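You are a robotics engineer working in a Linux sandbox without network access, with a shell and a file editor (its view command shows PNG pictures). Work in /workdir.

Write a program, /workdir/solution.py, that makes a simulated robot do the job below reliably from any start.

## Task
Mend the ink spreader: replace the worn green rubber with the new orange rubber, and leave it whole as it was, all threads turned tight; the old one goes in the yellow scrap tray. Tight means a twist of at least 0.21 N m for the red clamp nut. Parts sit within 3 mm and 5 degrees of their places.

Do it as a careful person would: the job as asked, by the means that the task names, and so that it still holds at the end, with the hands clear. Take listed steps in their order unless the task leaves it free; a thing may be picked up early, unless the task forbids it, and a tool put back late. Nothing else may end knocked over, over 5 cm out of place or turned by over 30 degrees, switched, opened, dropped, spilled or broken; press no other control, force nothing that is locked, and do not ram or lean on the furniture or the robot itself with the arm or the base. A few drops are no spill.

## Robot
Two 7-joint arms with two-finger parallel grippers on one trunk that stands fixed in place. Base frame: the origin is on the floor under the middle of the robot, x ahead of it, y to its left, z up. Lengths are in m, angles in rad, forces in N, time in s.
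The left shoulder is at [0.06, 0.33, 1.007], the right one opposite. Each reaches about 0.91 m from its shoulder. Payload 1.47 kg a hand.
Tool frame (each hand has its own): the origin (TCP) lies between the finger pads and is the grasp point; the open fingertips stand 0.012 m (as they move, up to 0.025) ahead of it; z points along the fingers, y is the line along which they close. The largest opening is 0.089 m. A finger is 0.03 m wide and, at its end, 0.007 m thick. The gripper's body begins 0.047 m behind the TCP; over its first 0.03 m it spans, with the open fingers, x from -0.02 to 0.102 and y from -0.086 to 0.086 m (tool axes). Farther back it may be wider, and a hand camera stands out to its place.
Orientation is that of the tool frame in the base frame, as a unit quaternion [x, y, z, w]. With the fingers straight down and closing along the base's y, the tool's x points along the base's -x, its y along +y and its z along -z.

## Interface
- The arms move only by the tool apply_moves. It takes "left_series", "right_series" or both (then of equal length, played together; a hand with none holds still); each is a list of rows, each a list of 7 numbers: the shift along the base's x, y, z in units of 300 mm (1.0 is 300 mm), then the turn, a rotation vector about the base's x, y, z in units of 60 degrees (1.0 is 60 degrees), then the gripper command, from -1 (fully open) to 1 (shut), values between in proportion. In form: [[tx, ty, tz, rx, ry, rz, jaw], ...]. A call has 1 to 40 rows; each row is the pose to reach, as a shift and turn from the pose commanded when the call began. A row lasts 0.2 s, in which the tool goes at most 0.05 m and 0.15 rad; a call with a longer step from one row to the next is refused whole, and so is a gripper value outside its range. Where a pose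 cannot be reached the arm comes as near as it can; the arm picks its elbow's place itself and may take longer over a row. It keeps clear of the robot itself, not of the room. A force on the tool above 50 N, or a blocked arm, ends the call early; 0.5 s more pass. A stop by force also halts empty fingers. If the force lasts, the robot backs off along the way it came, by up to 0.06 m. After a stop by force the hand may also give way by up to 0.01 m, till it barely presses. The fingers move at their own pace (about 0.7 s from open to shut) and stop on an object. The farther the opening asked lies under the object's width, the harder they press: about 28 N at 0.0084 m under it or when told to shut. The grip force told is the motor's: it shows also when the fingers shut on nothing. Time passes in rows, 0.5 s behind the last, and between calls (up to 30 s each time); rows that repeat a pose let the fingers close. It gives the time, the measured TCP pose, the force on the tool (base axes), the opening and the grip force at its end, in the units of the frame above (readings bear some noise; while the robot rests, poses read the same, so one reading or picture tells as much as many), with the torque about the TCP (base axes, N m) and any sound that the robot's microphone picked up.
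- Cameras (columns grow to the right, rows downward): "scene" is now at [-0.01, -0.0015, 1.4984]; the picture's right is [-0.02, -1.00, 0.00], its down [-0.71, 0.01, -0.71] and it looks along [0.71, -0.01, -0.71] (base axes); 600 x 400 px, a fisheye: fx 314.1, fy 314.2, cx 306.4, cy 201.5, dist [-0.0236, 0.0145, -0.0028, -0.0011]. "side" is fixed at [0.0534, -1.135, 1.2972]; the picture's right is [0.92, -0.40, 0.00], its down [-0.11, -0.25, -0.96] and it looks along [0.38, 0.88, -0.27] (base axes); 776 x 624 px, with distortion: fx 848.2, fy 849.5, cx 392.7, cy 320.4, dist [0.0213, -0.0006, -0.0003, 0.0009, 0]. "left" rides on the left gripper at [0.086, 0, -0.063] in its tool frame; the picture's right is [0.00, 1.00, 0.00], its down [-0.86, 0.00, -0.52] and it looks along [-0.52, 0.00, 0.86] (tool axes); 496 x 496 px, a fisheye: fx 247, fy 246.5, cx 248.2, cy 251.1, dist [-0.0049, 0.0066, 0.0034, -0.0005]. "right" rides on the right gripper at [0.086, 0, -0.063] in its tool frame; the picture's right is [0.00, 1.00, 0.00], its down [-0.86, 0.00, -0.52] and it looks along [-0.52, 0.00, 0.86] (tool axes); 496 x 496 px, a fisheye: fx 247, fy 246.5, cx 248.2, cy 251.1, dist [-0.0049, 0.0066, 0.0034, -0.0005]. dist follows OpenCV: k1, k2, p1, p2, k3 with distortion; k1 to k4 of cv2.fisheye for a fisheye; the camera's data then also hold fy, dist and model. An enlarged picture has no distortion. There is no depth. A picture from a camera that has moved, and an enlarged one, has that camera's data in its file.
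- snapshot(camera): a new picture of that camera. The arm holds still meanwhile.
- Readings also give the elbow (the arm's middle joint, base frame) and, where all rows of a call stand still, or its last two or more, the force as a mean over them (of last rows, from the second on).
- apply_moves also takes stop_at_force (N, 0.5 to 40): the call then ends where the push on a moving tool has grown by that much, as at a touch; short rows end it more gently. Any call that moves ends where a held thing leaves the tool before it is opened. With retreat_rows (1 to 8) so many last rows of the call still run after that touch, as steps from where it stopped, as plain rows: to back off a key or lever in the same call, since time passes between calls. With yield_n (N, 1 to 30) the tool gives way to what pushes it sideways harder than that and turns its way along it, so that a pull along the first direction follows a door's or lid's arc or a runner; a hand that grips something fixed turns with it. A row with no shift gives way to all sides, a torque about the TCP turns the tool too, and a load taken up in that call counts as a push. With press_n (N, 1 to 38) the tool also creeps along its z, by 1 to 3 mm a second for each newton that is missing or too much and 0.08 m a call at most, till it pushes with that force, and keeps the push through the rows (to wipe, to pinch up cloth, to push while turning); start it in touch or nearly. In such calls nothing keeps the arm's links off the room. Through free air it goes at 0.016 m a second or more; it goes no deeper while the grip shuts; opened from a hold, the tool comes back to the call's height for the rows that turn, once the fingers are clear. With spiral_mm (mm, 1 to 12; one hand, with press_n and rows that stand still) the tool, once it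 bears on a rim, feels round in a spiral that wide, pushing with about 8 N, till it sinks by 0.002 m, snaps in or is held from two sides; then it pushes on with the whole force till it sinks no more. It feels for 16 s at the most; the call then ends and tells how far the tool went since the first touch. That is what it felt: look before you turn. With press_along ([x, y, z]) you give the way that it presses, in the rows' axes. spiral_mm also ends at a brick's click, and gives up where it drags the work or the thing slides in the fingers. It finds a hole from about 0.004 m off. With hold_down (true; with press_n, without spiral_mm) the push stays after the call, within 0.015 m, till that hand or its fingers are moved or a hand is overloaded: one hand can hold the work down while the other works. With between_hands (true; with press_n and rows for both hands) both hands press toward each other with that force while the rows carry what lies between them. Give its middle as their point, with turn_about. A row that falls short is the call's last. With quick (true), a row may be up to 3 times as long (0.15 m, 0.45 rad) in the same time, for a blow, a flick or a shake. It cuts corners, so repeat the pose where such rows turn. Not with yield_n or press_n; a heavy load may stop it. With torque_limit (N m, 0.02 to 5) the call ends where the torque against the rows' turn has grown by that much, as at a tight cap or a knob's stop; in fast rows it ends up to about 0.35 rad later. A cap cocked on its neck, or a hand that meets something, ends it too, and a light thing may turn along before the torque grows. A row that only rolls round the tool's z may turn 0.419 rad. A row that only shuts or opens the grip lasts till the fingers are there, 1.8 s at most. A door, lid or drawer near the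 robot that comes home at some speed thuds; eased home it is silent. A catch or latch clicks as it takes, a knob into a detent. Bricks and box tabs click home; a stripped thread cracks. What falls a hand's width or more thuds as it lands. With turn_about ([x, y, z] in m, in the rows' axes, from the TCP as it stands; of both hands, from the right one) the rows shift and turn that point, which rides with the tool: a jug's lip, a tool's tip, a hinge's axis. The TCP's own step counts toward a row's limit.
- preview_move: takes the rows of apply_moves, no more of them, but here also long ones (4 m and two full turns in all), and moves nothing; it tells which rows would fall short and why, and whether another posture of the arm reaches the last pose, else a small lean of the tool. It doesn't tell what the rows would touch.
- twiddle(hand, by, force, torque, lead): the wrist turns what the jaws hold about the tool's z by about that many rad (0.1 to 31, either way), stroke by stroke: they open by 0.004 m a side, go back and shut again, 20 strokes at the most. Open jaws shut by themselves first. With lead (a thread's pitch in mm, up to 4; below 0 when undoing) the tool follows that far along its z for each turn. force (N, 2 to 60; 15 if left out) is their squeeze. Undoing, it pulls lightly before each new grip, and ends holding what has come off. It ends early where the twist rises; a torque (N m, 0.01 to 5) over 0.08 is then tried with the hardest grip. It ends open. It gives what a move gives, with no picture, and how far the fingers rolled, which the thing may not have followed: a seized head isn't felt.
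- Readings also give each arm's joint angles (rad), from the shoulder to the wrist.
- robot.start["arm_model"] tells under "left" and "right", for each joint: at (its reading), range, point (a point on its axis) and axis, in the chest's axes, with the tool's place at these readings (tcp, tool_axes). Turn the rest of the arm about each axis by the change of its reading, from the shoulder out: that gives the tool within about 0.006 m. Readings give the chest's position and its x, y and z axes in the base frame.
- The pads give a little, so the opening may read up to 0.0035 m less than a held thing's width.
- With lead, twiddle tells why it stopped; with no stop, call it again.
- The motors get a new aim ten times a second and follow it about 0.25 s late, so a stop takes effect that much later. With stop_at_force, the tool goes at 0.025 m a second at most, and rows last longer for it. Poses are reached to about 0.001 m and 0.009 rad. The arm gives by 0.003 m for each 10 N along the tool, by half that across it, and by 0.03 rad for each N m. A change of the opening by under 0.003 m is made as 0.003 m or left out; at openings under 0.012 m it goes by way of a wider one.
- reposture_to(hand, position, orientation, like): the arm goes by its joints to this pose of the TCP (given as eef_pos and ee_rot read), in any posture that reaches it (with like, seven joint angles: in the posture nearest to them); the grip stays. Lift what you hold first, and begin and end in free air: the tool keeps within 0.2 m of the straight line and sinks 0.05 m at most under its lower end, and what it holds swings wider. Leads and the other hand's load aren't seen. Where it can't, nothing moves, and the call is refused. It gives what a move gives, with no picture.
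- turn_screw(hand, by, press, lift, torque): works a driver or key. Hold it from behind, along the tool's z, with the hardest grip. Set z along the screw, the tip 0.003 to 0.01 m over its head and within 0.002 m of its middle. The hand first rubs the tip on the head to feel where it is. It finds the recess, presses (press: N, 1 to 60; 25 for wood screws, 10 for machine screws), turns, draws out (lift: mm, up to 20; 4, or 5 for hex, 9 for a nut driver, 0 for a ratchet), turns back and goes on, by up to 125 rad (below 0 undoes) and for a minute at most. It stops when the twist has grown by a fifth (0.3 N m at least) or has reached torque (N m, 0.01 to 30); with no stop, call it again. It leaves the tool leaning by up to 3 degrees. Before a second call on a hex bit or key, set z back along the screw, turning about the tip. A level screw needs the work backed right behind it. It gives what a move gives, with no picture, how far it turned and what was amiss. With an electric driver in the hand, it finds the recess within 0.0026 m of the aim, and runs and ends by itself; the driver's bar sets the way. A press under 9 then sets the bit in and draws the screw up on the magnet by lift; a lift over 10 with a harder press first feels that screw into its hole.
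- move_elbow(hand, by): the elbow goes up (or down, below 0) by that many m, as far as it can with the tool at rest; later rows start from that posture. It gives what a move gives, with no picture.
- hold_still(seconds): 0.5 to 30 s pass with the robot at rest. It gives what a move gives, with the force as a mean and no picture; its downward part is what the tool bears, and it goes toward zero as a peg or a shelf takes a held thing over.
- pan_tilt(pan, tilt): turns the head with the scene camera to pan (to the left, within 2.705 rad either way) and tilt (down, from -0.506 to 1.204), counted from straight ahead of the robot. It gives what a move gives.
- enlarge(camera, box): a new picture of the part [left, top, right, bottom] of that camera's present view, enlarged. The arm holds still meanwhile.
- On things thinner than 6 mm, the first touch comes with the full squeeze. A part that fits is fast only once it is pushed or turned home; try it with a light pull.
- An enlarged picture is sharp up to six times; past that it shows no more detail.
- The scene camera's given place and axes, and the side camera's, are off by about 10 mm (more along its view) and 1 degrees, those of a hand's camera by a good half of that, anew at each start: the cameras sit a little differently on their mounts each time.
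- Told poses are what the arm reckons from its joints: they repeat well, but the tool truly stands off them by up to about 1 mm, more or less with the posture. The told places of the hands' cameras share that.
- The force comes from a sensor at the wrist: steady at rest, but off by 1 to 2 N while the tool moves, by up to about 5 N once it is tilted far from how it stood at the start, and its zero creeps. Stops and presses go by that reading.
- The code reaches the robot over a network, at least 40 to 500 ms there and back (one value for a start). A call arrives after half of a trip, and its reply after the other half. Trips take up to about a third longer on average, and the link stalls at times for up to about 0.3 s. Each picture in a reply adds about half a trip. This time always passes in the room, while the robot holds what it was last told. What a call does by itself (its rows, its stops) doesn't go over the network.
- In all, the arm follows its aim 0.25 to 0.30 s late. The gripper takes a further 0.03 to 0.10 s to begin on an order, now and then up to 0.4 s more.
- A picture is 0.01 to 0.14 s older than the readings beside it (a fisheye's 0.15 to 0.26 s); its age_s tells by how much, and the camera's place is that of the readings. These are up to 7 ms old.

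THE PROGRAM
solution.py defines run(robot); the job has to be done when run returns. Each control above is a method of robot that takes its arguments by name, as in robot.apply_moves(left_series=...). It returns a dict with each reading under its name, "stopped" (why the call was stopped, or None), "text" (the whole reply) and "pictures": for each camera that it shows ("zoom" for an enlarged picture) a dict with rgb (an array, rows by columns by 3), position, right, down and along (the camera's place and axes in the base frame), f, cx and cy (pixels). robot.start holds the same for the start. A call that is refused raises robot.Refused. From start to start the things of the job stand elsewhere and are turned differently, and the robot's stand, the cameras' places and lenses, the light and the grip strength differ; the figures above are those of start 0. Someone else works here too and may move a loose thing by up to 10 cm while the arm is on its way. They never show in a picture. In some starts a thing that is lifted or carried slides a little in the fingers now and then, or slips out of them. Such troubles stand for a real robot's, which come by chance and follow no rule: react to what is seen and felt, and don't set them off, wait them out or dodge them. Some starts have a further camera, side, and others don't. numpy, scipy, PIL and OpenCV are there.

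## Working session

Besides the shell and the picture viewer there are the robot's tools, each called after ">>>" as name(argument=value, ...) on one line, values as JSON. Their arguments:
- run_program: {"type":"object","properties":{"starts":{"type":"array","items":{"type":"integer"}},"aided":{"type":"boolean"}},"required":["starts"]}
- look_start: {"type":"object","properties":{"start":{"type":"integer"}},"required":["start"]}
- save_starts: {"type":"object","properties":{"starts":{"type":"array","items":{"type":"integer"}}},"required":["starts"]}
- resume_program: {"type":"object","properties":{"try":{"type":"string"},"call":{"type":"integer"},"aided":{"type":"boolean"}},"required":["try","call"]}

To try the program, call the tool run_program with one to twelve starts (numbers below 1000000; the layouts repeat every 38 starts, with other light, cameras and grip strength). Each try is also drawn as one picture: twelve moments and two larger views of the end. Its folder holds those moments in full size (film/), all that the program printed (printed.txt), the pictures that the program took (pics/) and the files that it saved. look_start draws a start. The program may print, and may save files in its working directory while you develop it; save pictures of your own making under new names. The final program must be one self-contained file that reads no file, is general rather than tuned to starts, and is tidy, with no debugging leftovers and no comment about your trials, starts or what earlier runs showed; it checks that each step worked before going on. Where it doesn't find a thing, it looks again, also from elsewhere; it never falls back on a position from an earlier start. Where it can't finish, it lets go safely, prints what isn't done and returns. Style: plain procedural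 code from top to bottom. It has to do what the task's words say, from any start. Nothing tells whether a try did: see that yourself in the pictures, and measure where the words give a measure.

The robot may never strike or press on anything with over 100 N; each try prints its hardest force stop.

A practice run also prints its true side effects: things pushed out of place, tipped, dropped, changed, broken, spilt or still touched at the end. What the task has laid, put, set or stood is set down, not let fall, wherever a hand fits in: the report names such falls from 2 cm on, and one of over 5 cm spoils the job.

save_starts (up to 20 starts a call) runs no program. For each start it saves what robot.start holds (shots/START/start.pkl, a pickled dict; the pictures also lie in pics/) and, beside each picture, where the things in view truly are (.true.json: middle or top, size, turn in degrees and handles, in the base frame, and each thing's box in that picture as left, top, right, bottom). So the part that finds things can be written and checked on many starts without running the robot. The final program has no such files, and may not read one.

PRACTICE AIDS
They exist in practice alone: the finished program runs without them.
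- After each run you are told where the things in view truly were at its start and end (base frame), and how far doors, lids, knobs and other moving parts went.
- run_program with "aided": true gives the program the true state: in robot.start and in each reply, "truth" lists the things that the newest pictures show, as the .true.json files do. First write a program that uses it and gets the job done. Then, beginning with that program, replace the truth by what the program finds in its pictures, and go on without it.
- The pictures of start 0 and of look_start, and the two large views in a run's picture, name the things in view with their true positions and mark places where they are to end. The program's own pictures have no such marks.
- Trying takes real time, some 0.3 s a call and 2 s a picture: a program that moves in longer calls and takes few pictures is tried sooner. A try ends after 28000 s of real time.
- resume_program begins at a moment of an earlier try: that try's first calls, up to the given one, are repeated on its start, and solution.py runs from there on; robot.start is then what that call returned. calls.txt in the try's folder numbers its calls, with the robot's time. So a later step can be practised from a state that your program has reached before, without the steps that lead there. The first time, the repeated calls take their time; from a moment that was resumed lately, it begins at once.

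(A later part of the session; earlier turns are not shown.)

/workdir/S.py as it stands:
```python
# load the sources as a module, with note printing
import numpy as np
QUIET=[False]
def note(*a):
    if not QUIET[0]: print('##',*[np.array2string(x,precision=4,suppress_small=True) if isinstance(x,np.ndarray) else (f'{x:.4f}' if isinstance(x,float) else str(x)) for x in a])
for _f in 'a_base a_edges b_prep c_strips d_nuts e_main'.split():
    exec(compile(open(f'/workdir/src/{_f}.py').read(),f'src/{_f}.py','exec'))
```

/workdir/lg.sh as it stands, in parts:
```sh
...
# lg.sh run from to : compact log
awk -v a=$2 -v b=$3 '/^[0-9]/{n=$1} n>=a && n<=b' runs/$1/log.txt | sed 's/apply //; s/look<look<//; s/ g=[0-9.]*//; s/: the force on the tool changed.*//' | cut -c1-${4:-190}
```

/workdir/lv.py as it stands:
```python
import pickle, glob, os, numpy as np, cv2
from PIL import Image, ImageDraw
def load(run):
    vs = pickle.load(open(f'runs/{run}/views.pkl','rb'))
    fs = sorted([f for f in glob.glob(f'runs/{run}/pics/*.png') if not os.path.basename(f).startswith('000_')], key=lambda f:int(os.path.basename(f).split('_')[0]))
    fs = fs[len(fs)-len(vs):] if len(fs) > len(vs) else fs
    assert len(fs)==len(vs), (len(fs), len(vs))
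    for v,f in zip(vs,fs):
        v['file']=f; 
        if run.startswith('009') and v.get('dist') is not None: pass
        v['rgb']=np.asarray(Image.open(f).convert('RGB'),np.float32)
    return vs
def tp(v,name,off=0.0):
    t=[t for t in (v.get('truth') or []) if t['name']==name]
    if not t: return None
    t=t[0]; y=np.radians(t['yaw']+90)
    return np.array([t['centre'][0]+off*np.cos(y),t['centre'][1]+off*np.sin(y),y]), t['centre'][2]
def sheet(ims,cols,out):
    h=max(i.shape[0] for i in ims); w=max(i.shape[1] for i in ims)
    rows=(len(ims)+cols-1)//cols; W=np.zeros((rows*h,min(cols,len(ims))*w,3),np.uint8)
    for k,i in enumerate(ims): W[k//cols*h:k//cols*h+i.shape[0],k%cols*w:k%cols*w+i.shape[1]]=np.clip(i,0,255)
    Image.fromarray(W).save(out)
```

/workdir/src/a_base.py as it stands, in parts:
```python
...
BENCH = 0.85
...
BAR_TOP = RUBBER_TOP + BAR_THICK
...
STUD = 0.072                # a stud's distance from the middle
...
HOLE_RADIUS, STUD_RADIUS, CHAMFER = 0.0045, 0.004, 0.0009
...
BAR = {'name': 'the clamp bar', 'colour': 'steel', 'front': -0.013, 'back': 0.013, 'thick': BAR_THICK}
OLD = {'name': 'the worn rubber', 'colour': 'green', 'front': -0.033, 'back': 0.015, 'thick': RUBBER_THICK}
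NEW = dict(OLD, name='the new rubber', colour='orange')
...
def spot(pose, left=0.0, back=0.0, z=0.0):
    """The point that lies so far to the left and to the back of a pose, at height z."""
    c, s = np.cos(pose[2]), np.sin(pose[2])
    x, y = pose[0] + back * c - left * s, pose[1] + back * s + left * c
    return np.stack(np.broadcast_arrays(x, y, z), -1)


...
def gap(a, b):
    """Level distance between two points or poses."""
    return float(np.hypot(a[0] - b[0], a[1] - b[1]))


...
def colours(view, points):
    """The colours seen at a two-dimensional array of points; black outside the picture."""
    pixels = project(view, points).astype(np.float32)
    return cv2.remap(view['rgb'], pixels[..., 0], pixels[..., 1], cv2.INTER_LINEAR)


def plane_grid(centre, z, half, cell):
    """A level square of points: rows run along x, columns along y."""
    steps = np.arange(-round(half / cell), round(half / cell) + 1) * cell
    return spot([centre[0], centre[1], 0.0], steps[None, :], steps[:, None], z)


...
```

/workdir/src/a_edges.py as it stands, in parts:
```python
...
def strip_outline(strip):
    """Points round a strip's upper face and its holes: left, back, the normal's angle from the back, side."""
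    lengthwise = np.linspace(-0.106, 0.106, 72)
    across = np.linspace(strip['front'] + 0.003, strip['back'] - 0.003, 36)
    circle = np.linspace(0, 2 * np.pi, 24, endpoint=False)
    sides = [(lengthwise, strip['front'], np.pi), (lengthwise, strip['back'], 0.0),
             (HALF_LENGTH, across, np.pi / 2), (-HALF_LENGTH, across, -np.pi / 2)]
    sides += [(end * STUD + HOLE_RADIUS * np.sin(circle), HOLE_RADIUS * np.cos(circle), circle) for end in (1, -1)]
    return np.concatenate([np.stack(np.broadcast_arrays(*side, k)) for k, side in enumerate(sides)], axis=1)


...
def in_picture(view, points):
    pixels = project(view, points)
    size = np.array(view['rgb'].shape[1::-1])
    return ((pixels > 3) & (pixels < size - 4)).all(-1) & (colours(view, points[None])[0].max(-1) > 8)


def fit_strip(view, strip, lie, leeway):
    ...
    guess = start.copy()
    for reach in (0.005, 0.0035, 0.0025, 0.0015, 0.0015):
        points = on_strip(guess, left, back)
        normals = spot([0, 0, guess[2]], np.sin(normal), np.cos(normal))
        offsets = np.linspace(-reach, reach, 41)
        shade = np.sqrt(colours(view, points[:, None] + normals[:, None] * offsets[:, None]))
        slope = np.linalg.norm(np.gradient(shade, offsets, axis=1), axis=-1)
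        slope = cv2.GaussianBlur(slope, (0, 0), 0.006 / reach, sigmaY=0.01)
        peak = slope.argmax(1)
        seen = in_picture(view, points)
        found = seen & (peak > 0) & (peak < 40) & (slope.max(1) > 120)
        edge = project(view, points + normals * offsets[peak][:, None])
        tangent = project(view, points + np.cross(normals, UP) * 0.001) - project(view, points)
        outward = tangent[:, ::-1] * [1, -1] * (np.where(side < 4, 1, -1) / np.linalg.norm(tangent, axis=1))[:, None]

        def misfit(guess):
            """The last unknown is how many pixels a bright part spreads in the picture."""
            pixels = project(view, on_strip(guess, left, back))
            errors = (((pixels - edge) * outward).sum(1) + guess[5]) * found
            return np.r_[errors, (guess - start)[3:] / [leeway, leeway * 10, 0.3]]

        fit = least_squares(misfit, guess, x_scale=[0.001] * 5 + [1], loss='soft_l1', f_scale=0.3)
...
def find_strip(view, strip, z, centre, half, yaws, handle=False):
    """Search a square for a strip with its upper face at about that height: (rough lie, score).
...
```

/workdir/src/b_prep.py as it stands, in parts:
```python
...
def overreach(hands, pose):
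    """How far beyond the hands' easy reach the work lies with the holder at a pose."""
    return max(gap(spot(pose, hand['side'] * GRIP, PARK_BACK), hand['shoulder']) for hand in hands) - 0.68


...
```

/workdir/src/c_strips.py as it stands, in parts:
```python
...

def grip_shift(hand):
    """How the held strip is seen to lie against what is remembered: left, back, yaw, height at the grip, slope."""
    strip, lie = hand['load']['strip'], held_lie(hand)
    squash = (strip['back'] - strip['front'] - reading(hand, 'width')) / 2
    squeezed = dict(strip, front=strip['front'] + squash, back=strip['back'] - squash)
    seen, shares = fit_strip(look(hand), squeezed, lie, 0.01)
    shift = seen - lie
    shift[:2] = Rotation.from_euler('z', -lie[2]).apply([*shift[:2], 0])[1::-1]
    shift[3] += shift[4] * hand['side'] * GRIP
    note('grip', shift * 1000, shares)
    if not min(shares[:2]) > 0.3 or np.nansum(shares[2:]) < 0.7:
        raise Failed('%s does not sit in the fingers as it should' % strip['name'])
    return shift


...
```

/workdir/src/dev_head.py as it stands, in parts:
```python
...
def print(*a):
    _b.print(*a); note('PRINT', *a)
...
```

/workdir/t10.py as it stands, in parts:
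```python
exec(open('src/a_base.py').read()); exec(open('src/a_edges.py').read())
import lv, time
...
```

View /workdir/viz/a.png

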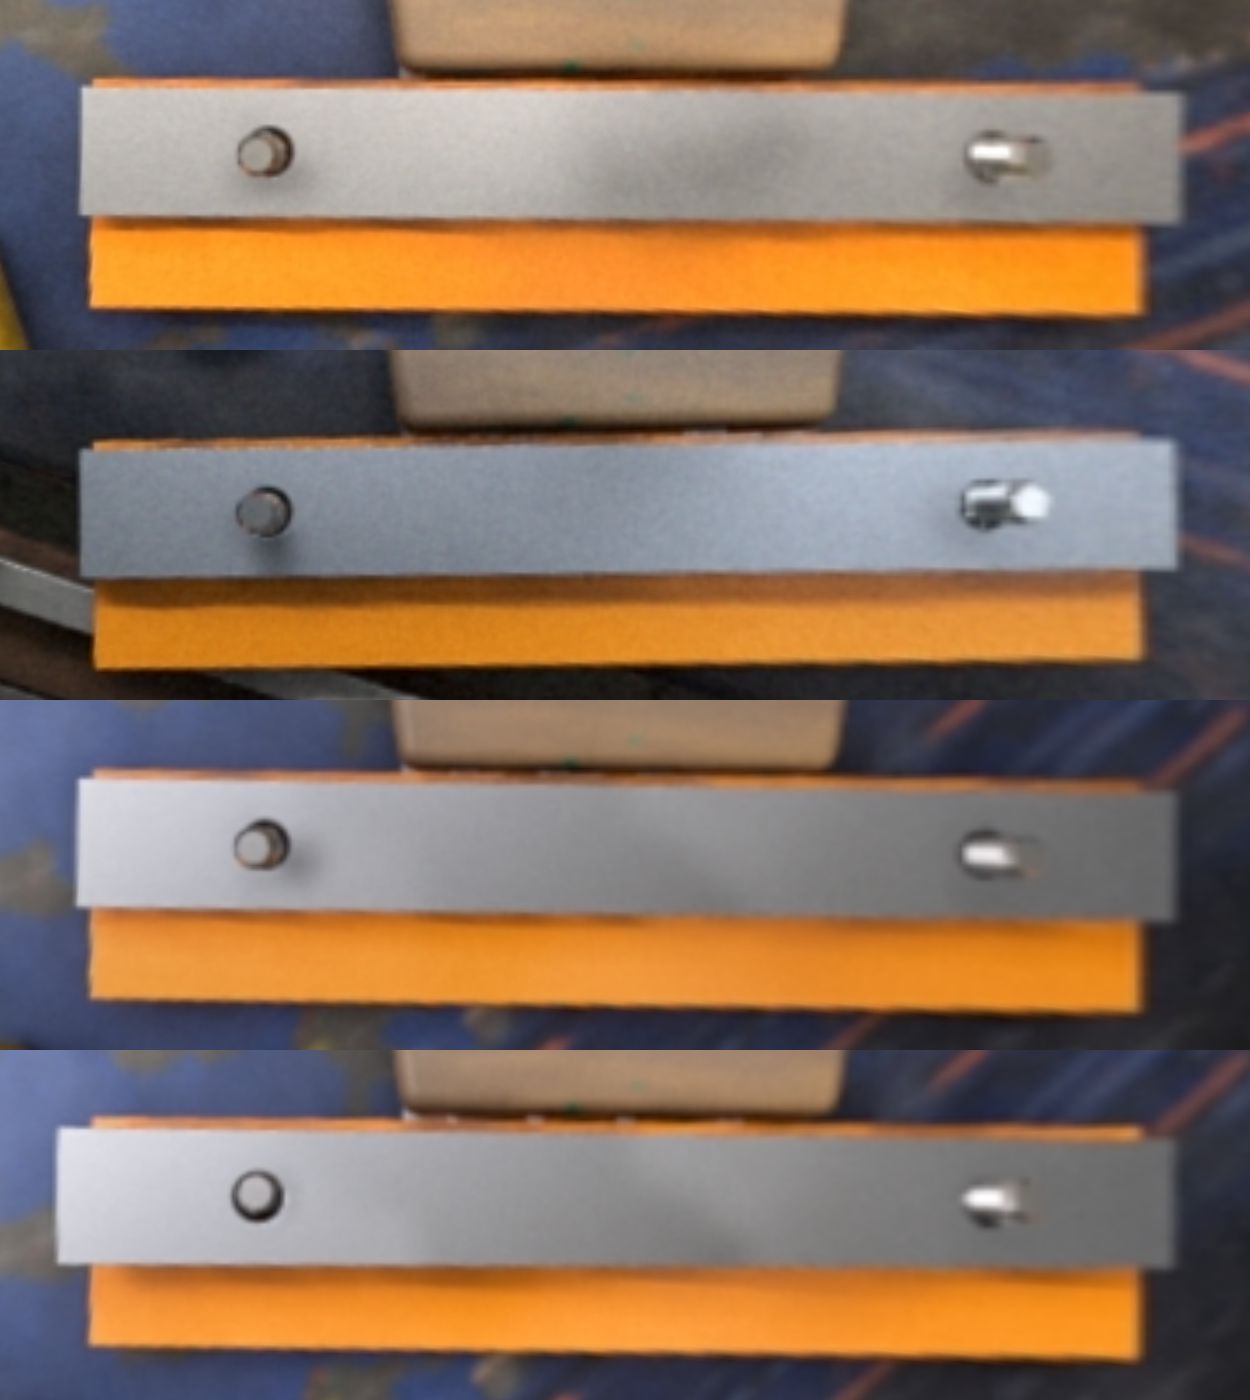

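```bash
cd /workdir; cp src/a_edges.py /tmp/a_edges_old.py; python3 - <<'E'
def sub(p,a,b):
    s=open(p).read(); assert s.count(a)==1,(p,a,s.count(a)); open(p,'w').write(s.replace(a,b))
p='src/a_edges.py'
sub(p,"sides += [(end * STUD + HOLE_RADIUS * np.sin(circle), HOLE_RADIUS * np.cos(circle), circle) for end in (1, -1)]",
"sides += [(end * STUD - HOLE_RADIUS * np.sin(circle), -HOLE_RADIUS * np.cos(circle), circle) for end in (1, -1)]")
sub(p,"""        peak = slope.argmax(1)
        seen = in_picture(view, points)
        found = seen & (peak > 0) & (peak < 40) & (slope.max(1) > 120)
""","""        strong = np.maximum(slope.max(1, keepdims=True) * FIRST, 120)
        crest = (slope[:, 1:-1] >= np.maximum(slope[:, :-2], slope[:, 2:])) & (slope[:, 1:-1] > strong)
        peak = crest.argmax(1) + 1      # the first strong edge on the way out from the face
        seen = in_picture(view, points)
        found = seen & crest.any(1)
""")
sub(p,"outward = tangent[:, ::-1] * [1, -1] * (np.where(side < 4, 1, -1) / np.linalg.norm(tangent, axis=1))[:, None]",
"outward = tangent[:, ::-1] * [1, -1] / np.linalg.norm(tangent, axis=1, keepdims=True)")
E
cat > t15.py <<'E'
import S; from S import *
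from lv import *
import sys
cv2.setNumThreads(1)
from multiprocessing import Pool
O=dict(vars(S)); exec(open('/tmp/a_edges_old.py').read(),O)
rng=np.random.default_rng(0)
def jobs():
    for run in ['014_start38','014_start62','014_start72','018_start38','018_start54','018_start62','018_start72']:
        n={}
        for i,v in enumerate(load(run)):
            if v.get('dist') is None or not any(w in v['who'] for w in('locate_strip','is_seated','locate_holder')): continue
            h=tp(v,'spreader holder',-0.0365); b=tp(v,'clamp bar'); nw=tp(v,'new orange rubber',0.009); o=tp(v,'worn green rubber',0.009)
            nuts=[t for t in v['truth'] if 'nut' in t['name'] and t['centre'][2]>0.87]
            for s,t in((BAR,b),(NEW,nw),(OLD,o)):
                if t is None or gap(t[0],v['tool_place'])>0.07: continue
                if s is not BAR and b is not None and gap(b[0],t[0])<0.02: continue
                tilt=[x['tilt'] for x in v['truth'] if x['name'][-3:]==s['name'][-3:] and abs(x['centre'][2]-t[1])<1e-6][0]
                on=h is not None and gap(h[0],t[0])<0.01
                kind=s['name']+(' on' if on else '')+(' nuts' if on and nuts else '')+(' new' if on and s is BAR and nw is not None and gap(nw[0],t[0])<0.02 else '')+(' tilt' if tilt else '')
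                n[kind]=n.get(kind,0)+1
                if n[kind]>6: continue
                z=t[1]+s['thick']/2
                yield kind,run,i,v,s,np.r_[t[0],z,0]
def one(a):
    kind,run,i,v,s,lie=a
    rough,sc=find_strip(v,s,lie[3],lie,0.01,lie[2]+np.radians(np.arange(-3,4,2)))
    out=[]
    for f in (None,0.6,0.45,0.3):
        S.FIRST=f
        r=[]
        for lee in (0.0002,0.01):
            l,sh=(O['fit_strip'] if f is None else fit_strip)(v,s,rough,lee)
            d=l-lie; r+=[gap(l,lie)*1000,abs(d[3])*1000,abs(d[4])*1000,np.nanmin(sh[:4]),np.nanmean(sh[:4])]
        out.append(r)
    return kind,out
if __name__=='__main__':
    with Pool(4) as P: R=P.map(one,list(jobs()))
    np.set_printoptions(precision=2,suppress=True,linewidth=200)
    for k in sorted({k for k,_ in R}):
        A=np.array([o for kk,o in R if kk==k]); print(k,len(A))
        for j,f in enumerate(('old',.6,.45,.3)):
            a=A[:,j]; print('   ',f,'tight: xy max',a[:,0].max().round(1),'minshare',a[:,3].min().round(2),np.median(a[:,3]).round(2),'| free: xy,z,slope max',a[:,5:8].max(0),'minshare',a[:,8].min().round(2),np.median(a[:,8]).round(2))
E
python3 t15.py
```

```text
the clamp bar 6
    old tight: xy max 1.4 minshare 1.0 1.0 | free: xy,z,slope max [ 1.32  0.84 14.53] minshare 0.99 1.0
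    0.6 tight: xy max 1.4 minshare 1.0 1.0 | free: xy,z,slope max [ 1.32  0.84 14.09] minshare 0.97 0.99
    0.45 tight: xy max 1.4 minshare 1.0 1.0 | free: xy,z,slope max [ 1.32  0.84 14.09] minshare 0.97 0.99
    0.3 tight: xy max 1.4 minshare 1.0 1.0 | free: xy,z,slope max [ 1.32  0.84 14.09] minshare 0.97 0.99
the clamp bar on 14
    old tight: xy max 2.0 minshare 0.54 0.8 | free: xy,z,slope max [ 2.23  1.26 16.65] minshare 0.53 0.78
    0.6 tight: xy max 2.0 minshare 0.65 0.82 | free: xy,z,slope max [ 2.11  1.23 17.71] minshare 0.56 0.83
    0.45 tight: xy max 2.0 minshare 0.64 0.83 | free: xy,z,slope max [ 2.18  1.28 18.53] minshare 0.53 0.84
    0.3 tight: xy max 2.0 minshare 0.67 0.82 | free: xy,z,slope max [ 2.28  1.31 18.96] minshare 0.58 0.82
the clamp bar on new 22
    old tight: xy max 2.2 minshare 0.1 0.35 | free: xy,z,slope max [ 3.78  2.16 43.16] minshare 0.0 0.33
    0.6 tight: xy max 2.0 minshare 0.21 0.82 | free: xy,z,slope max [ 2.29  0.72 11.3 ] minshare 0.03 0.83
    0.45 tight: xy max 1.9 minshare 0.49 0.85 | free: xy,z,slope max [ 2.2   0.74 13.49] minshare 0.51 0.86
    0.3 tight: xy max 1.9 minshare 0.61 0.87 | free: xy,z,slope max [ 1.88  0.72 13.33] minshare 0.65 0.86
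the clamp bar on new tilt 7
    old tight: xy max 1.1 minshare 0.0 0.22 | free: xy,z,slope max [ 0.93  1.86 47.3 ] minshare 0.0 0.14
    0.6 tight: xy max 1.6 minshare 0.72 0.97 | free: xy,z,slope max [ 1.17  1.44 44.62] minshare 0.64 0.97
    0.45 tight: xy max 0.9 minshare 0.72 0.99 | free: xy,z,slope max [ 1.2  1.4 44.7] minshare 0.61 0.97
    0.3 tight: xy max 0.9 minshare 0.75 0.99 | free: xy,z,slope max [ 1.12  1.46 44.26] minshare 0.72 0.97
the clamp bar on nuts 42
    old tight: xy max 2.8 minshare 0.0 0.61 | free: xy,z,slope max [ 5.67  5.9  80.17] minshare 0.0 0.35
    0.6 tight: xy max 2.7 minshare 0.44 0.68 | free: xy,z,slope max [ 5.77  4.3  73.26] minshare 0.28 0.63
    0.45 tight: xy max 2.7 minshare 0.51 0.68 | free: xy,z,slope max [ 5.79  4.17 72.74] minshare 0.32 0.65
    0.3 tight: xy max 2.7 minshare 0.53 0.69 | free: xy,z,slope max [ 5.48  3.81 70.86] minshare 0.31 0.65
the clamp bar on nuts new 18
    old tight: xy max 3.0 minshare 0.0 0.18 | free: xy,z,slope max [ 6.66  6.88 99.5 ] minshare 0.0 0.12
    0.6 tight: xy max 3.1 minshare 0.64 0.84 | free: xy,z,slope max [ 6.14  4.52 77.81] minshare 0.14 0.73
    0.45 tight: xy max 3.1 minshare 0.79 0.86 | free: xy,z,slope max [ 5.9   3.9  74.17] minshare 0.44 0.84
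    0.3 tight: xy max 3.1 minshare 0.81 0.87 | free: xy,z,slope max [ 5.79  3.79 70.12] minshare 0.44 0.83
the new rubber 6
    old tight: xy max 1.6 minshare 0.64 1.0 | free: xy,z,slope max [ 1.7   2.92 18.63] minshare 0.61 1.0
    0.6 tight: xy max 1.6 minshare 0.92 0.99 | free: xy,z,slope max [1.68 1.   6.2 ] minshare 0.94 0.99
    0.45 tight: xy max 1.6 minshare 0.86 0.97 | free: xy,z,slope max [1.69 0.97 5.86] minshare 0.86 0.97
    0.3 tight: xy max 1.6 minshare 0.86 0.97 | free: xy,z,slope max [1.7  0.99 6.77] minshare 0.94 0.97
the new rubber on 13
    old tight: xy max 0.9 minshare 0.42 0.94 | free: xy,z,slope max [ 1.27  1.03 10.48] minshare 0.39 0.97
    0.6 tight: xy max 1.0 minshare 0.64 0.97 | free: xy,z,slope max [ 1.25  1.1  10.81] minshare 0.92 0.97
    0.45 tight: xy max 1.0 minshare 0.67 0.97 | free: xy,z,slope max [ 1.27  1.08 11.18] minshare 0.67 0.97
    0.3 tight: xy max 1.0 minshare 0.53 0.97 | free: xy,z,slope max [ 1.31  1.18 11.85] minshare 0.92 0.97
the worn rubber 7
    old tight: xy max 1.7 minshare 0.64 0.71 | free: xy,z,slope max [1.67 0.64 5.45] minshare 0.64 0.68
    0.6 tight: xy max 1.7 minshare 0.74 0.83 | free: xy,z,slope max [1.64 0.65 5.43] minshare 0.71 0.82
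    0.45 tight: xy max 1.7 minshare 0.74 0.83 | free: xy,z,slope max [1.65 0.63 5.54] minshare 0.72 0.82
    0.3 tight: xy max 1.7 minshare 0.75 0.82 | free: xy,z,slope max [1.64 0.66 5.48] minshare 0.74 0.82
the worn rubber on 8
    old tight: xy max 2.0 minshare 0.79 0.87 | free: xy,z,slope max [ 2.38  0.62 14.42] minshare 0.78 0.88
    0.6 tight: xy max 1.6 minshare 0.82 0.88 | free: xy,z,slope max [1.65 0.76 7.13] minshare 0.82 0.87
    0.45 tight: xy max 1.6 minshare 0.82 0.88 | free: xy,z,slope max [1.64 0.88 7.66] minshare 0.85 0.87
    0.3 tight: xy max 1.6 minshare 0.75 0.9 | free: xy,z,slope max [1.62 0.94 7.92] minshare 0.72 0.88
```

```bash
cd /workdir; cat > t16.py <<'E'
import S; from S import *
from lv import *
cv2.setNumThreads(1)
from multiprocessing import Pool
O=dict(vars(S)); exec(open('/tmp/a_edges_old.py').read(),O)
S.FIRST=0.35
N=dict(vars(S)); src=open('src/a_edges.py').read().replace("found = seen & crest.any(1)","found = seen & crest.any(1) & (side < 4)"); exec(src,N)
def jobs():
    for run in ['014_start38','014_start62','014_start72','018_start38','018_start54','018_start62','018_start72']:
        n=0
        for i,v in enumerate(load(run)):
            if v.get('dist') is None: continue
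            if 'grip_shift' in v['who']:
                c=[(gap(t[0],v['tool_place'])-t[1]*3,s,t) for s,t in ((BAR,tp(v,'clamp bar')),(NEW,tp(v,'new orange rubber',0.009)),(OLD,tp(v,'worn green rubber',0.009))) if t is not None and abs(gap(t[0],v['tool_place'])-0.068)<0.006]
                if not c: continue
                _,s,t=min(c,key=lambda x:x[0]); n+=1
                if n<16: yield 'hand '+s['name'],v,s,np.r_[t[0],t[1]+s['thick']/2,0]
            if 'locate_holder' in v['who']:
                b=tp(v,'clamp bar'); nuts=[t for t in v['truth'] if 'nut' in t['name'] and t['centre'][2]>0.87]
                if nuts and b and gap(b[0],v['tool_place'])<0.06: yield 'holder %d'%len(nuts),v,BAR,np.r_[b[0],BAR_TOP,0]
def one(a):
    kind,v,s,lie=a; out=[]
    if kind[:4]=='hand':
        if s is not BAR: s=dict(s,front=s['front']+.0008,back=s['back']-.0008)
        fs=[O['fit_strip'],fit_strip]; lee=0.01
    else: fs=[O['fit_strip'],fit_strip,N['fit_strip']]; lee=0.0002
    for f in fs:
        l,sh=f(v,s,lie,lee); d=l-lie; d[:2]=Rotation.from_euler('z',-lie[2]).apply([*d[:2],0])[1::-1]
        d[0]*=1 if v['hand']=='left' else -1
        out.append(np.r_[d*1000,min(sh[:2]),np.nansum(sh[2:])])
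    return kind,out
if __name__=='__main__':
    with Pool(4) as P: R=P.map(one,list(jobs()))
    np.set_printoptions(precision=2,suppress=True,linewidth=200)
    for k in sorted({k for k,_ in R}):
        A=np.array([o for kk,o in R if kk==k]); print(k,len(A))
        for j in range(A.shape[1]): print('   mean',A[:,j].mean(0),'sd',A[:,j,:5].std(0),'max',abs(A[:,j,:5]).max(0),'min shares',A[:,j,5:].min(0))
E
python3 t16.py; awk '/STEP bring/{f=1} /STEP feel/{f=0} f' runs/018_start54/log.txt | grep -v 'snaps\|travel<\|release' | sed 's/apply //; s/ g=[0-9.]*//; s/: the force on the tool changed.*//' | cut -c1-190
```

```text
hand the clamp bar 41
   mean [-3.79 -0.33  3.35  4.53  1.06  0.64  1.78] sd [ 0.85  0.68  7.65  0.75 19.09] max [ 6.27  1.52 18.29  8.11 29.3 ] min shares [0.4  0.67]
   mean [-3.82 -0.34  3.36  4.48  0.94  0.64  1.89] sd [ 0.75  0.67  7.59  0.56 18.85] max [ 5.65  1.53 18.37  5.81 25.34] min shares [0.42 1.56]
hand the new rubber 19
   mean [ 0.41 -0.43  2.88 -0.26  1.03  0.71  1.95] sd [0.63 0.7  4.72 0.49 3.78] max [ 1.46  1.26 10.8   0.95  8.04] min shares [0.62 1.86]
   mean [ 0.43 -0.43  2.95 -0.27  0.86  0.72  1.95] sd [0.61 0.7  4.76 0.48 3.6 ] max [ 1.45  1.26 10.84  0.94  7.73] min shares [0.65 1.88]
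hand the worn rubber 22
   mean [-0.04 -0.3   3.25 -0.3  -4.06  0.55  1.73] sd [1.07 0.64 5.67 0.59 3.66] max [ 2.71  1.42 12.9   1.19  9.51] min shares [0.44 1.  ]
   mean [ 1.48 -0.15  4.98 -0.78  1.53  0.53  1.59] sd [ 2.31  0.6   6.88  1.17 12.18] max [ 8.39  1.4  17.72  3.83 46.25] min shares [0.25 0.86]
holder 1 15
   mean [ 0.69  0.02  1.   -0.08  4.59  0.42  2.67] sd [0.82 0.7  9.15 0.27 7.77] max [ 2.36  1.51 15.59  0.8  24.33] min shares [0.1  1.75]
   mean [ 0.25 -0.31  2.89 -0.05 -1.3   0.82  3.03] sd [0.59 0.59 7.57 0.16 4.76] max [ 1.11  2.03 14.2   0.41 13.15] min shares [0.5  2.71]
   mean [ 0.36 -0.3   2.92 -0.15 -0.18  0.83  1.98] sd [0.66 0.58 7.65 0.41 0.66] max [ 1.37  2.02 14.5   1.07  1.25] min shares [0.53 1.86]
holder 2 60
   mean [-0.09 -0.87  1.08 -0.51  0.81  0.54  2.29] sd [0.89 0.86 6.5  0.57 4.34] max [ 2.72  2.96 15.61  2.53 21.23] min shares [0.04 0.69]
   mean [ 0.05 -0.93  0.96 -0.21 -0.15  0.68  2.74] sd [0.76 0.85 6.21 0.29 2.52] max [ 2.14  3.06 14.62  0.95  8.26] min shares [0.49 2.29]
   mean [ 0.03 -0.92  1.03 -0.38 -0.02  0.7   1.96] sd [0.77 0.86 6.18 0.41 0.55] max [ 2.12  3.06 14.72  1.35  3.14] min shares [0.5  1.53]
## STEP bring the spreader within reach 16 19.3000
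## holder [ 0.6441 -0.0532 -0.8727] 0.7344 [ 0.6437 -0.0547 -0.8599] [0.8056 0.6111 1.     1.     0.1667 0.5   ]
## holder [ 0.6452 -0.0532 -0.8727] 0.7352 [ 0.6439 -0.0546 -0.8574] [0.8056 0.625  1.     0.0833 0.1667 0.2083]
22 hold_ rest<take_hold<slide_spreader r t=29.0 p=[0.5628, -0.1127, 0.9076] yaw=-139.3 pit=-0.1 F=[-0.2, 0.1, 0.0] T=[-0.01, -0.04, 0.0] w=0.062 q7=-0.869
23 take_hold<slide_spreader<draw_near r t=31.0 p=[0.5633, -0.1125, 0.8776] yaw=-139.3 pit=-0.3 F=[-0.1, 0.0, 0.1] T=[0.02, -0.02, 0.01] w=0.062 q7=-0.885
24 set_jaws<take_hold<slide_spreader r t=32.5 p=[0.5633, -0.1124, 0.8775] yaw=-139.1 pit=-0.1 F=[0.7, 0.0, 0.0] T=[-0.01, 0.01, -0.02] w=0.0477 q7=-0.888
25 slide_spreader<draw_near r t=34.5 p=[0.5461, -0.1224, 0.8774] yaw=-127.8 pit=0.3 F=[2.5, 0.8, 0.3] T=[-0.3, 0.35, -0.09] w=0.0477 q7=-1.098 !! stopped in row 7 (right hand)
      truth: holder [0.644, -0.074, 0.868] -128/0; bar [0.615, -0.052, 0.871] -128/0; nut [0.659, 0.005, 0.881] -128/0; nut [0.571, -0.109, 0.881] -128/0; old [0.608, -0.046, 0.862] -128/0
## holder [ 0.6139 -0.0486 -0.6632] 0.7220 [ 0.6135 -0.0497 -0.6526] [0.8056 0.8611 1.     0.9167 0.2083 0.5   ]
## holder [ 0.615  -0.0497 -0.6632] 0.7398 [ 0.6139 -0.05   -0.6533] [0.7778 0.625  1.     0.5556 0.125  0.2083]
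## PRINT Trouble: the spreader did not slide to its place.
## holder [ 0.6139 -0.0485 -0.6632] 0.7412 [ 0.6137 -0.0498 -0.6527] [0.7917 0.6667 1.     0.6111 0.0833 0.2083]
## holder [ 0.6152 -0.0483 -0.6632] 0.7389 [ 0.6137 -0.0498 -0.6514] [0.8056 0.6389 1.     1.     0.125  0.2083]
38 hold_ rest<take_hold<slide_spreader r t=51.8 p=[0.5465, -0.1231, 0.9075] yaw=-127.2 pit=0.0 F=[-0.2, 0.2, 0.2] T=[-0.03, -0.05, 0.0] w=0.0623 q7=-1.086
39 take_hold<slide_spreader<draw_near r t=53.8 p=[0.5468, -0.1226, 0.8777] yaw=-127.2 pit=0.0 F=[-0.2, 0.6, 2.0] T=[0.02, 0.0, -0.02] w=0.0623 q7=-1.101
40 set_jaws<take_hold<slide_spreader r t=55.4 p=[0.5465, -0.1224, 0.8807] yaw=-127.2 pit=0.1 F=[-1.8, 1.4, 6.6] T=[0.06, -0.07, -0.04] w=0.0465 q7=-1.1
41 slide_spreader<draw_near r t=57.6 p=[0.5225, -0.1352, 0.8809] yaw=-112.8 pit=0.5 F=[1.6, 0.3, 0.3] T=[0.03, 0.09, 0.06] w=0.0471 q7=-1.354 !! stopped in row 8 (right hand)
      truth: holder [0.604, -0.064, 0.868] -113/0; bar [0.57, -0.049, 0.871] -113/0; nut [0.599, 0.017, 0.881] -113/0; nut [0.542, -0.115, 0.881] -113/0; old [0.562, -0.046, 0.862] -113/0
## holder [ 0.5687 -0.0453 -0.384 ] 0.6844 [ 0.5689 -0.0462 -0.3995] [0.7361 0.8611 1.     0.75   0.25   0.5   ]
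## holder [ 0.5704 -0.0462 -0.384 ] 0.7162 [ 0.5695 -0.0474 -0.3999] [0.7917 0.4722 1.     0.1111 0.0833 0.2083]
## PRINT Trouble: the spreader did not slide to its place.
## holder [ 0.5695 -0.0459 -0.384 ] 0.7174 [ 0.5693 -0.0474 -0.398 ] [0.75   0.4306 1.     0.4722 0.1667 0.375 ]
## holder [ 0.5708 -0.0474 -0.384 ] 0.7132 [ 0.5692 -0.0478 -0.3986] [0.7917 0.4167 1.     0.6111 0.2083 0.25  ]
54 hold_ rest<take_hold<slide_spreader r t=74.4 p=[0.5228, -0.1357, 0.9083] yaw=-112.8 pit=0.1 F=[0.0, 0.1, -0.1] T=[-0.01, -0.01, 0.0] w=0.0632 q7=-1.318
55 take_hold<slide_spreader<draw_near r t=76.4 p=[0.5227, -0.1354, 0.8781] yaw=-113.0 pit=0.1 F=[-0.1, -0.1, 0.2] T=[0.02, -0.03, -0.01] w=0.0632 q7=-1.346
56 set_jaws<take_hold<slide_spreader r t=78.2 p=[0.523, -0.1352, 0.8808] yaw=-112.6 pit=0.0 F=[-1.9, -1.0, 6.4] T=[0.21, 0.14, 0.07] w=0.0465 q7=-1.347
57 slide_spreader<draw_near r t=79.5 p=[0.5217, -0.1356, 0.8811] yaw=-111.1 pit=0.3 F=[1.3, -0.2, -0.2] T=[0.1, 0.07, 0.25] w=0.0465 q7=-1.37 !! stopped in row 3 (right hand)
      truth: holder [0.601, -0.061, 0.868] -111/0; bar [0.566, -0.048, 0.871] -111/0; nut [0.593, 0.019, 0.881] -111/0; nut [0.541, -0.115, 0.881] -111/0; old [0.558, -0.045, 0.862] -111/0
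## holder [ 0.5662 -0.0448 -0.384 ] 0.7109 [ 0.5653 -0.046  -0.3636] [0.8194 0.4722 1.     0.4167 0.1667 0.2083]
## PRINT Trouble: the spreader did not slide to its place.
## holder [ 0.5668 -0.046  -0.3491] 0.7175 [ 0.5656 -0.0466 -0.3619] [0.7778 0.5972 1.     0.1667 0.0833 0.125 ]
```

```bash
cd /workdir; grep 'slide_spreader<draw_near r' runs/018_start54/log.txt | grep stopped | cut -c150-400; cat > t17.py <<'E'
import S; from S import *
from lv import *
vs=load('018_start54')
ids=[i for i,v in enumerate(vs) if 17<v['call']<70 and 'locate_holder' in v['who']]
print([(i,vs[i]['call']) for i in ids])
ims=[]
for i in (ids[0],ids[3],ids[7],ids[-1]):
    v=vs[i]; g=plane_grid([0.58,-0.06],BENCH,0.15,0.0006); c=colours(v,g).copy()
    for x in (0.46,0.48,0.5,0.52,0.54): r=int((x-0.43)/0.0006); cv2.line(c,(0,r),(30,r),(255,255,0),1); cv2.putText(c,str(x),(32,r+4),0,0.4,(255,255,0))
    ims.append(c)
sheet(ims,2,'viz/a.png')
E
python3 t17.py
```

```text
-1.098 !! stopped in row 7 (right hand): the force on the tool changed by as much as was asked; the commanded pose now l
1.354 !! stopped in row 8 (right hand): the force on the tool changed by as much as was asked; the commanded pose now l
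-1.37 !! stopped in row 3 (right hand): the force on the tool changed by as much as was asked; the commanded pose now l
[(7, 18), (8, 20), (9, 30), (10, 32), (11, 34), (12, 36), (13, 46), (14, 48), (15, 50), (16, 52), (17, 62), (18, 64), (19, 66)]
```

View /workdir/viz/a.png

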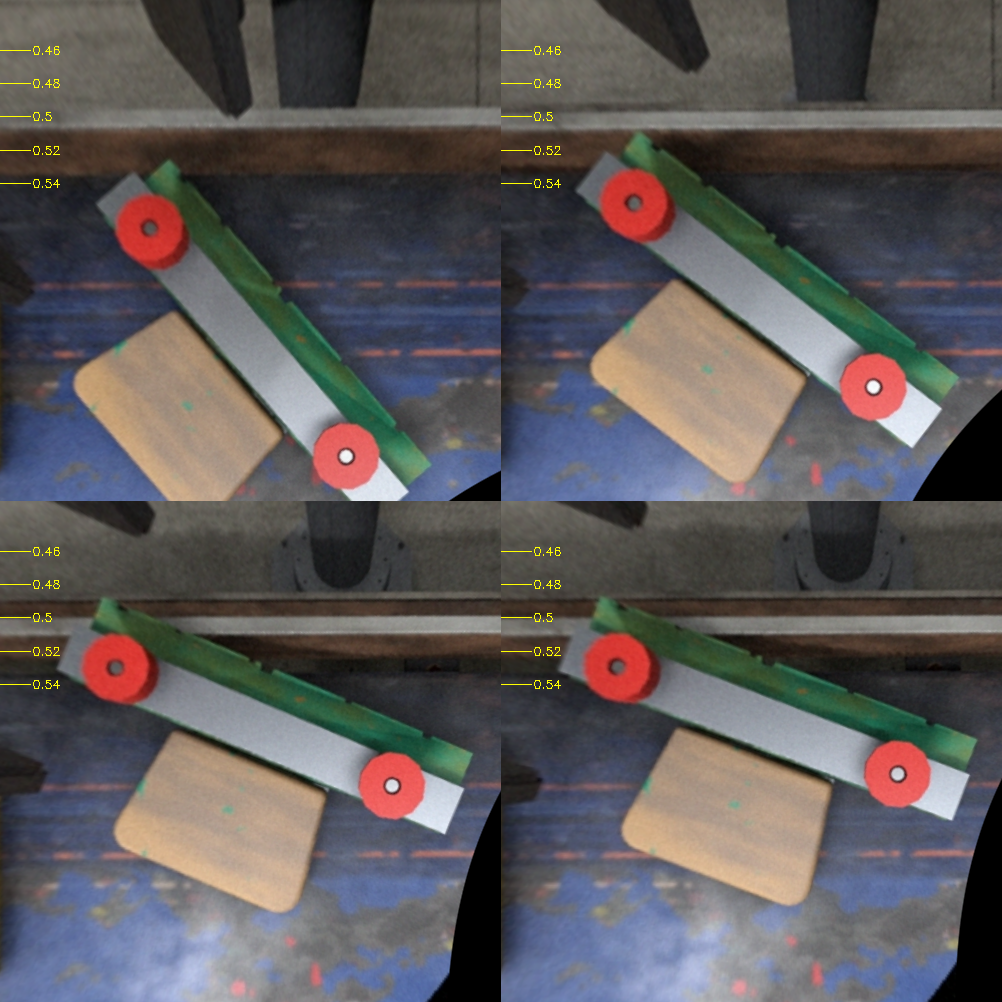

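View /workdir/runs/018_start54/film.png

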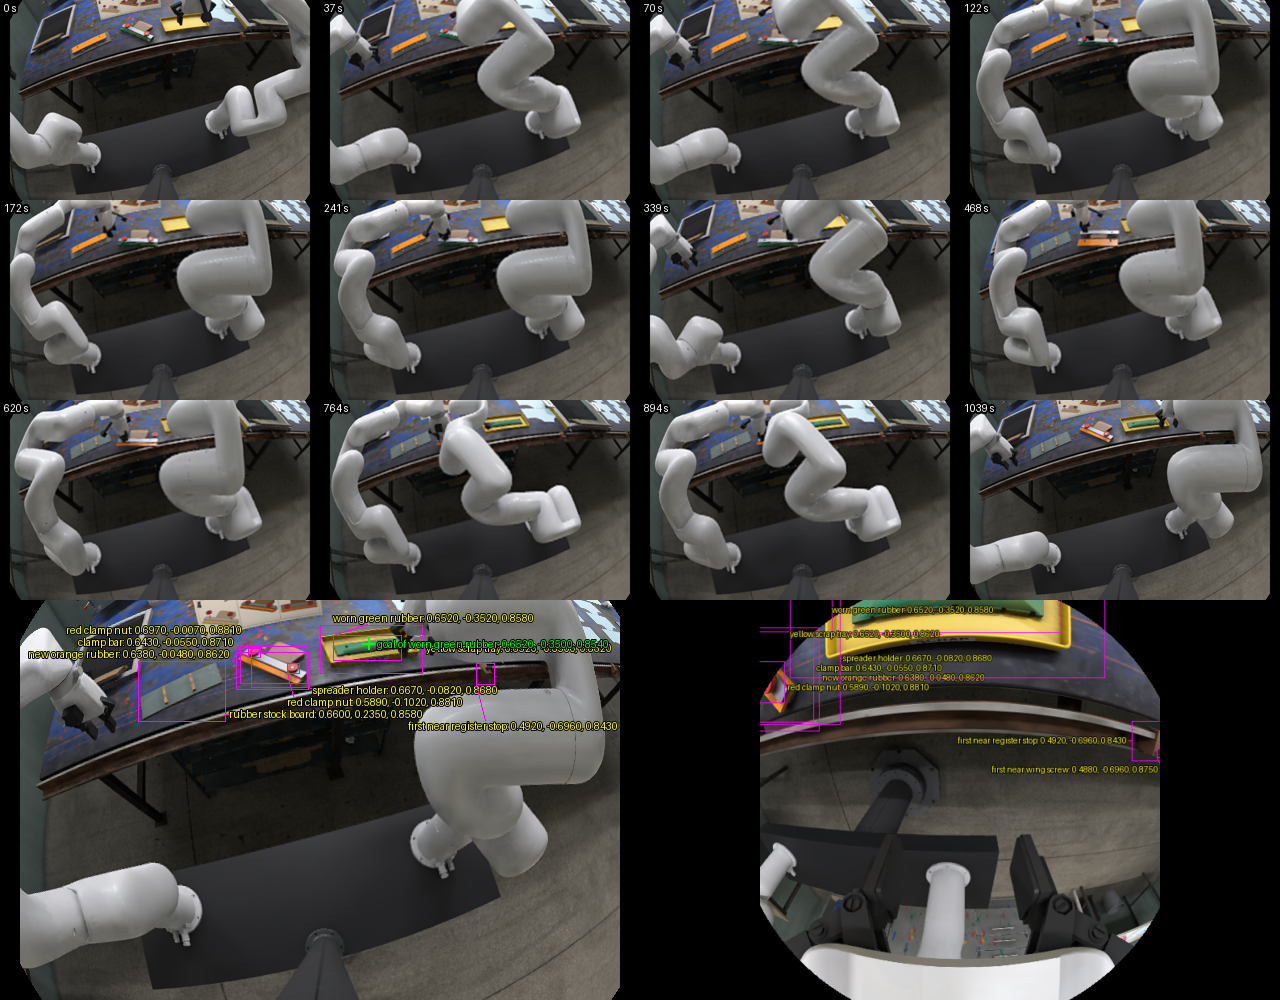

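```bash
cd /workdir; cat > t18.py <<'E'
import S; from S import *
import glob,json,os
L={}
for d in glob.glob('shots/*'):
    n=int(d.split('/')[1]); 
    for f in glob.glob(d+'/pics/*.true.json'):
        for t in json.load(open(f))['things']: L.setdefault(n%38,{}).setdefault(t['name'],t)
import pickle; pickle.dump(L,open('layouts.pkl','wb'))
hands=[{'side':1,'shoulder':np.array([.06,.33,1.007])},{'side':-1,'shoulder':np.array([.06,-.33,1.007])}]
def rect(pose,l0,l1,b0,b1):
    a=np.linspace(0,1,30); l=np.r_[l0+(l1-l0)*a,l0+(l1-l0)*a,[l0]*30,[l1]*30]; b=np.r_[[b0]*30,[b1]*30,b0+(b1-b0)*a,b0+(b1-b0)*a]
    return spot(pose,l,b)[:,:2]
def P(t): return np.array([*t['centre'][:2],np.radians(t['yaw']+90)])
def body(p): return np.r_[rect(p,-.11,.11,-.033,.015),rect(p,-.046,.046,.015,.088)]
def clear(p,q,t,hl,hw):
    r=rect(P(t),-hl,hl,-hw,hw); m=9
    for s in np.linspace(0,1,8): m=min(m,np.linalg.norm(body(p+(q-p)*s)[:,None]-r[None],axis=-1).min())
    return m
def rule(p,clip,lim=0.68,margin=0.012):
    g=p.copy()
    if overreach(hands,g)+0.68-lim>0 or abs(g[2])>0.75:
        g[2]=np.clip(g[2],-clip,clip)
        while overreach(hands,g)+0.68-lim>-margin: g[0]-=0.005
        return g
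if __name__=='__main__':
  for k in sorted(L):
    T=L[k]; p=P(T['clamp bar']); w=T.get('first near wing screw')
    edge=w['centre'][0]+0.047 if w else np.nan
    s=f"{k:2d} edge {edge:.3f} pose {p[0]:.3f} {p[1]:.3f} {np.degrees(p[2]):4.0f} front {1000*(body(p)[:,0].min()-edge):4.0f} over {1000*overreach(hands,p):4.0f}"
    for clip in (0.35,0.0):
        g=rule(p,clip)
        if g is not None: s+=f" | dx {1000*(g[0]-p[0]):4.0f} front {1000*(body(g)[:,0].min()-edge):4.0f} tray {1000*clear(p,g,T['yellow scrap tray'],.14,.065):3.0f} board {1000*clear(p,g,T['rubber stock board'],.13,.05):3.0f}"
    print(s)
E
python3 t18.py
```

```text
 0 edge nan pose 0.589 -0.022   17 front  nan over  -20
 1 edge nan pose 0.626 0.047  -31 front  nan over   21 | dx  -25 front  nan tray  49 board  41 | dx  -35 front  nan tray  46 board  40
 2 edge nan pose 0.576 0.078   -7 front  nan over  -22
 3 edge nan pose 0.658 0.058  -31 front  nan over   47 | dx  -55 front  nan tray  60 board  29 | dx  -75 front  nan tray  57 board  28
 4 edge nan pose 0.552 -0.102  -10 front  nan over   -3
 5 edge nan pose 0.519 -0.057  -13 front  nan over  -51
 6 edge nan pose 0.533 -0.007    3 front  nan over  -85
 7 edge nan pose 0.600 -0.116   28 front  nan over  -15Traceback (most recent call last):
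  File "/workdir/t18.py", line 32, in <module>
    if g is not None: s+=f" | dx {1000*(g[0]-p[0]):4.0f} front {1000*(body(g)[:,0].min()-edge):4.0f} tray {1000*clear(p,g,T['yellow scrap tray'],.14,.065):3.0f} board {1000*clear(p,g,T['rubber stock board'],.13,.05):3.0f}"
                                                                                                                          ~^^^^^^^^^^^^^^^^^^^^^
KeyError: 'yellow scrap tray'
```

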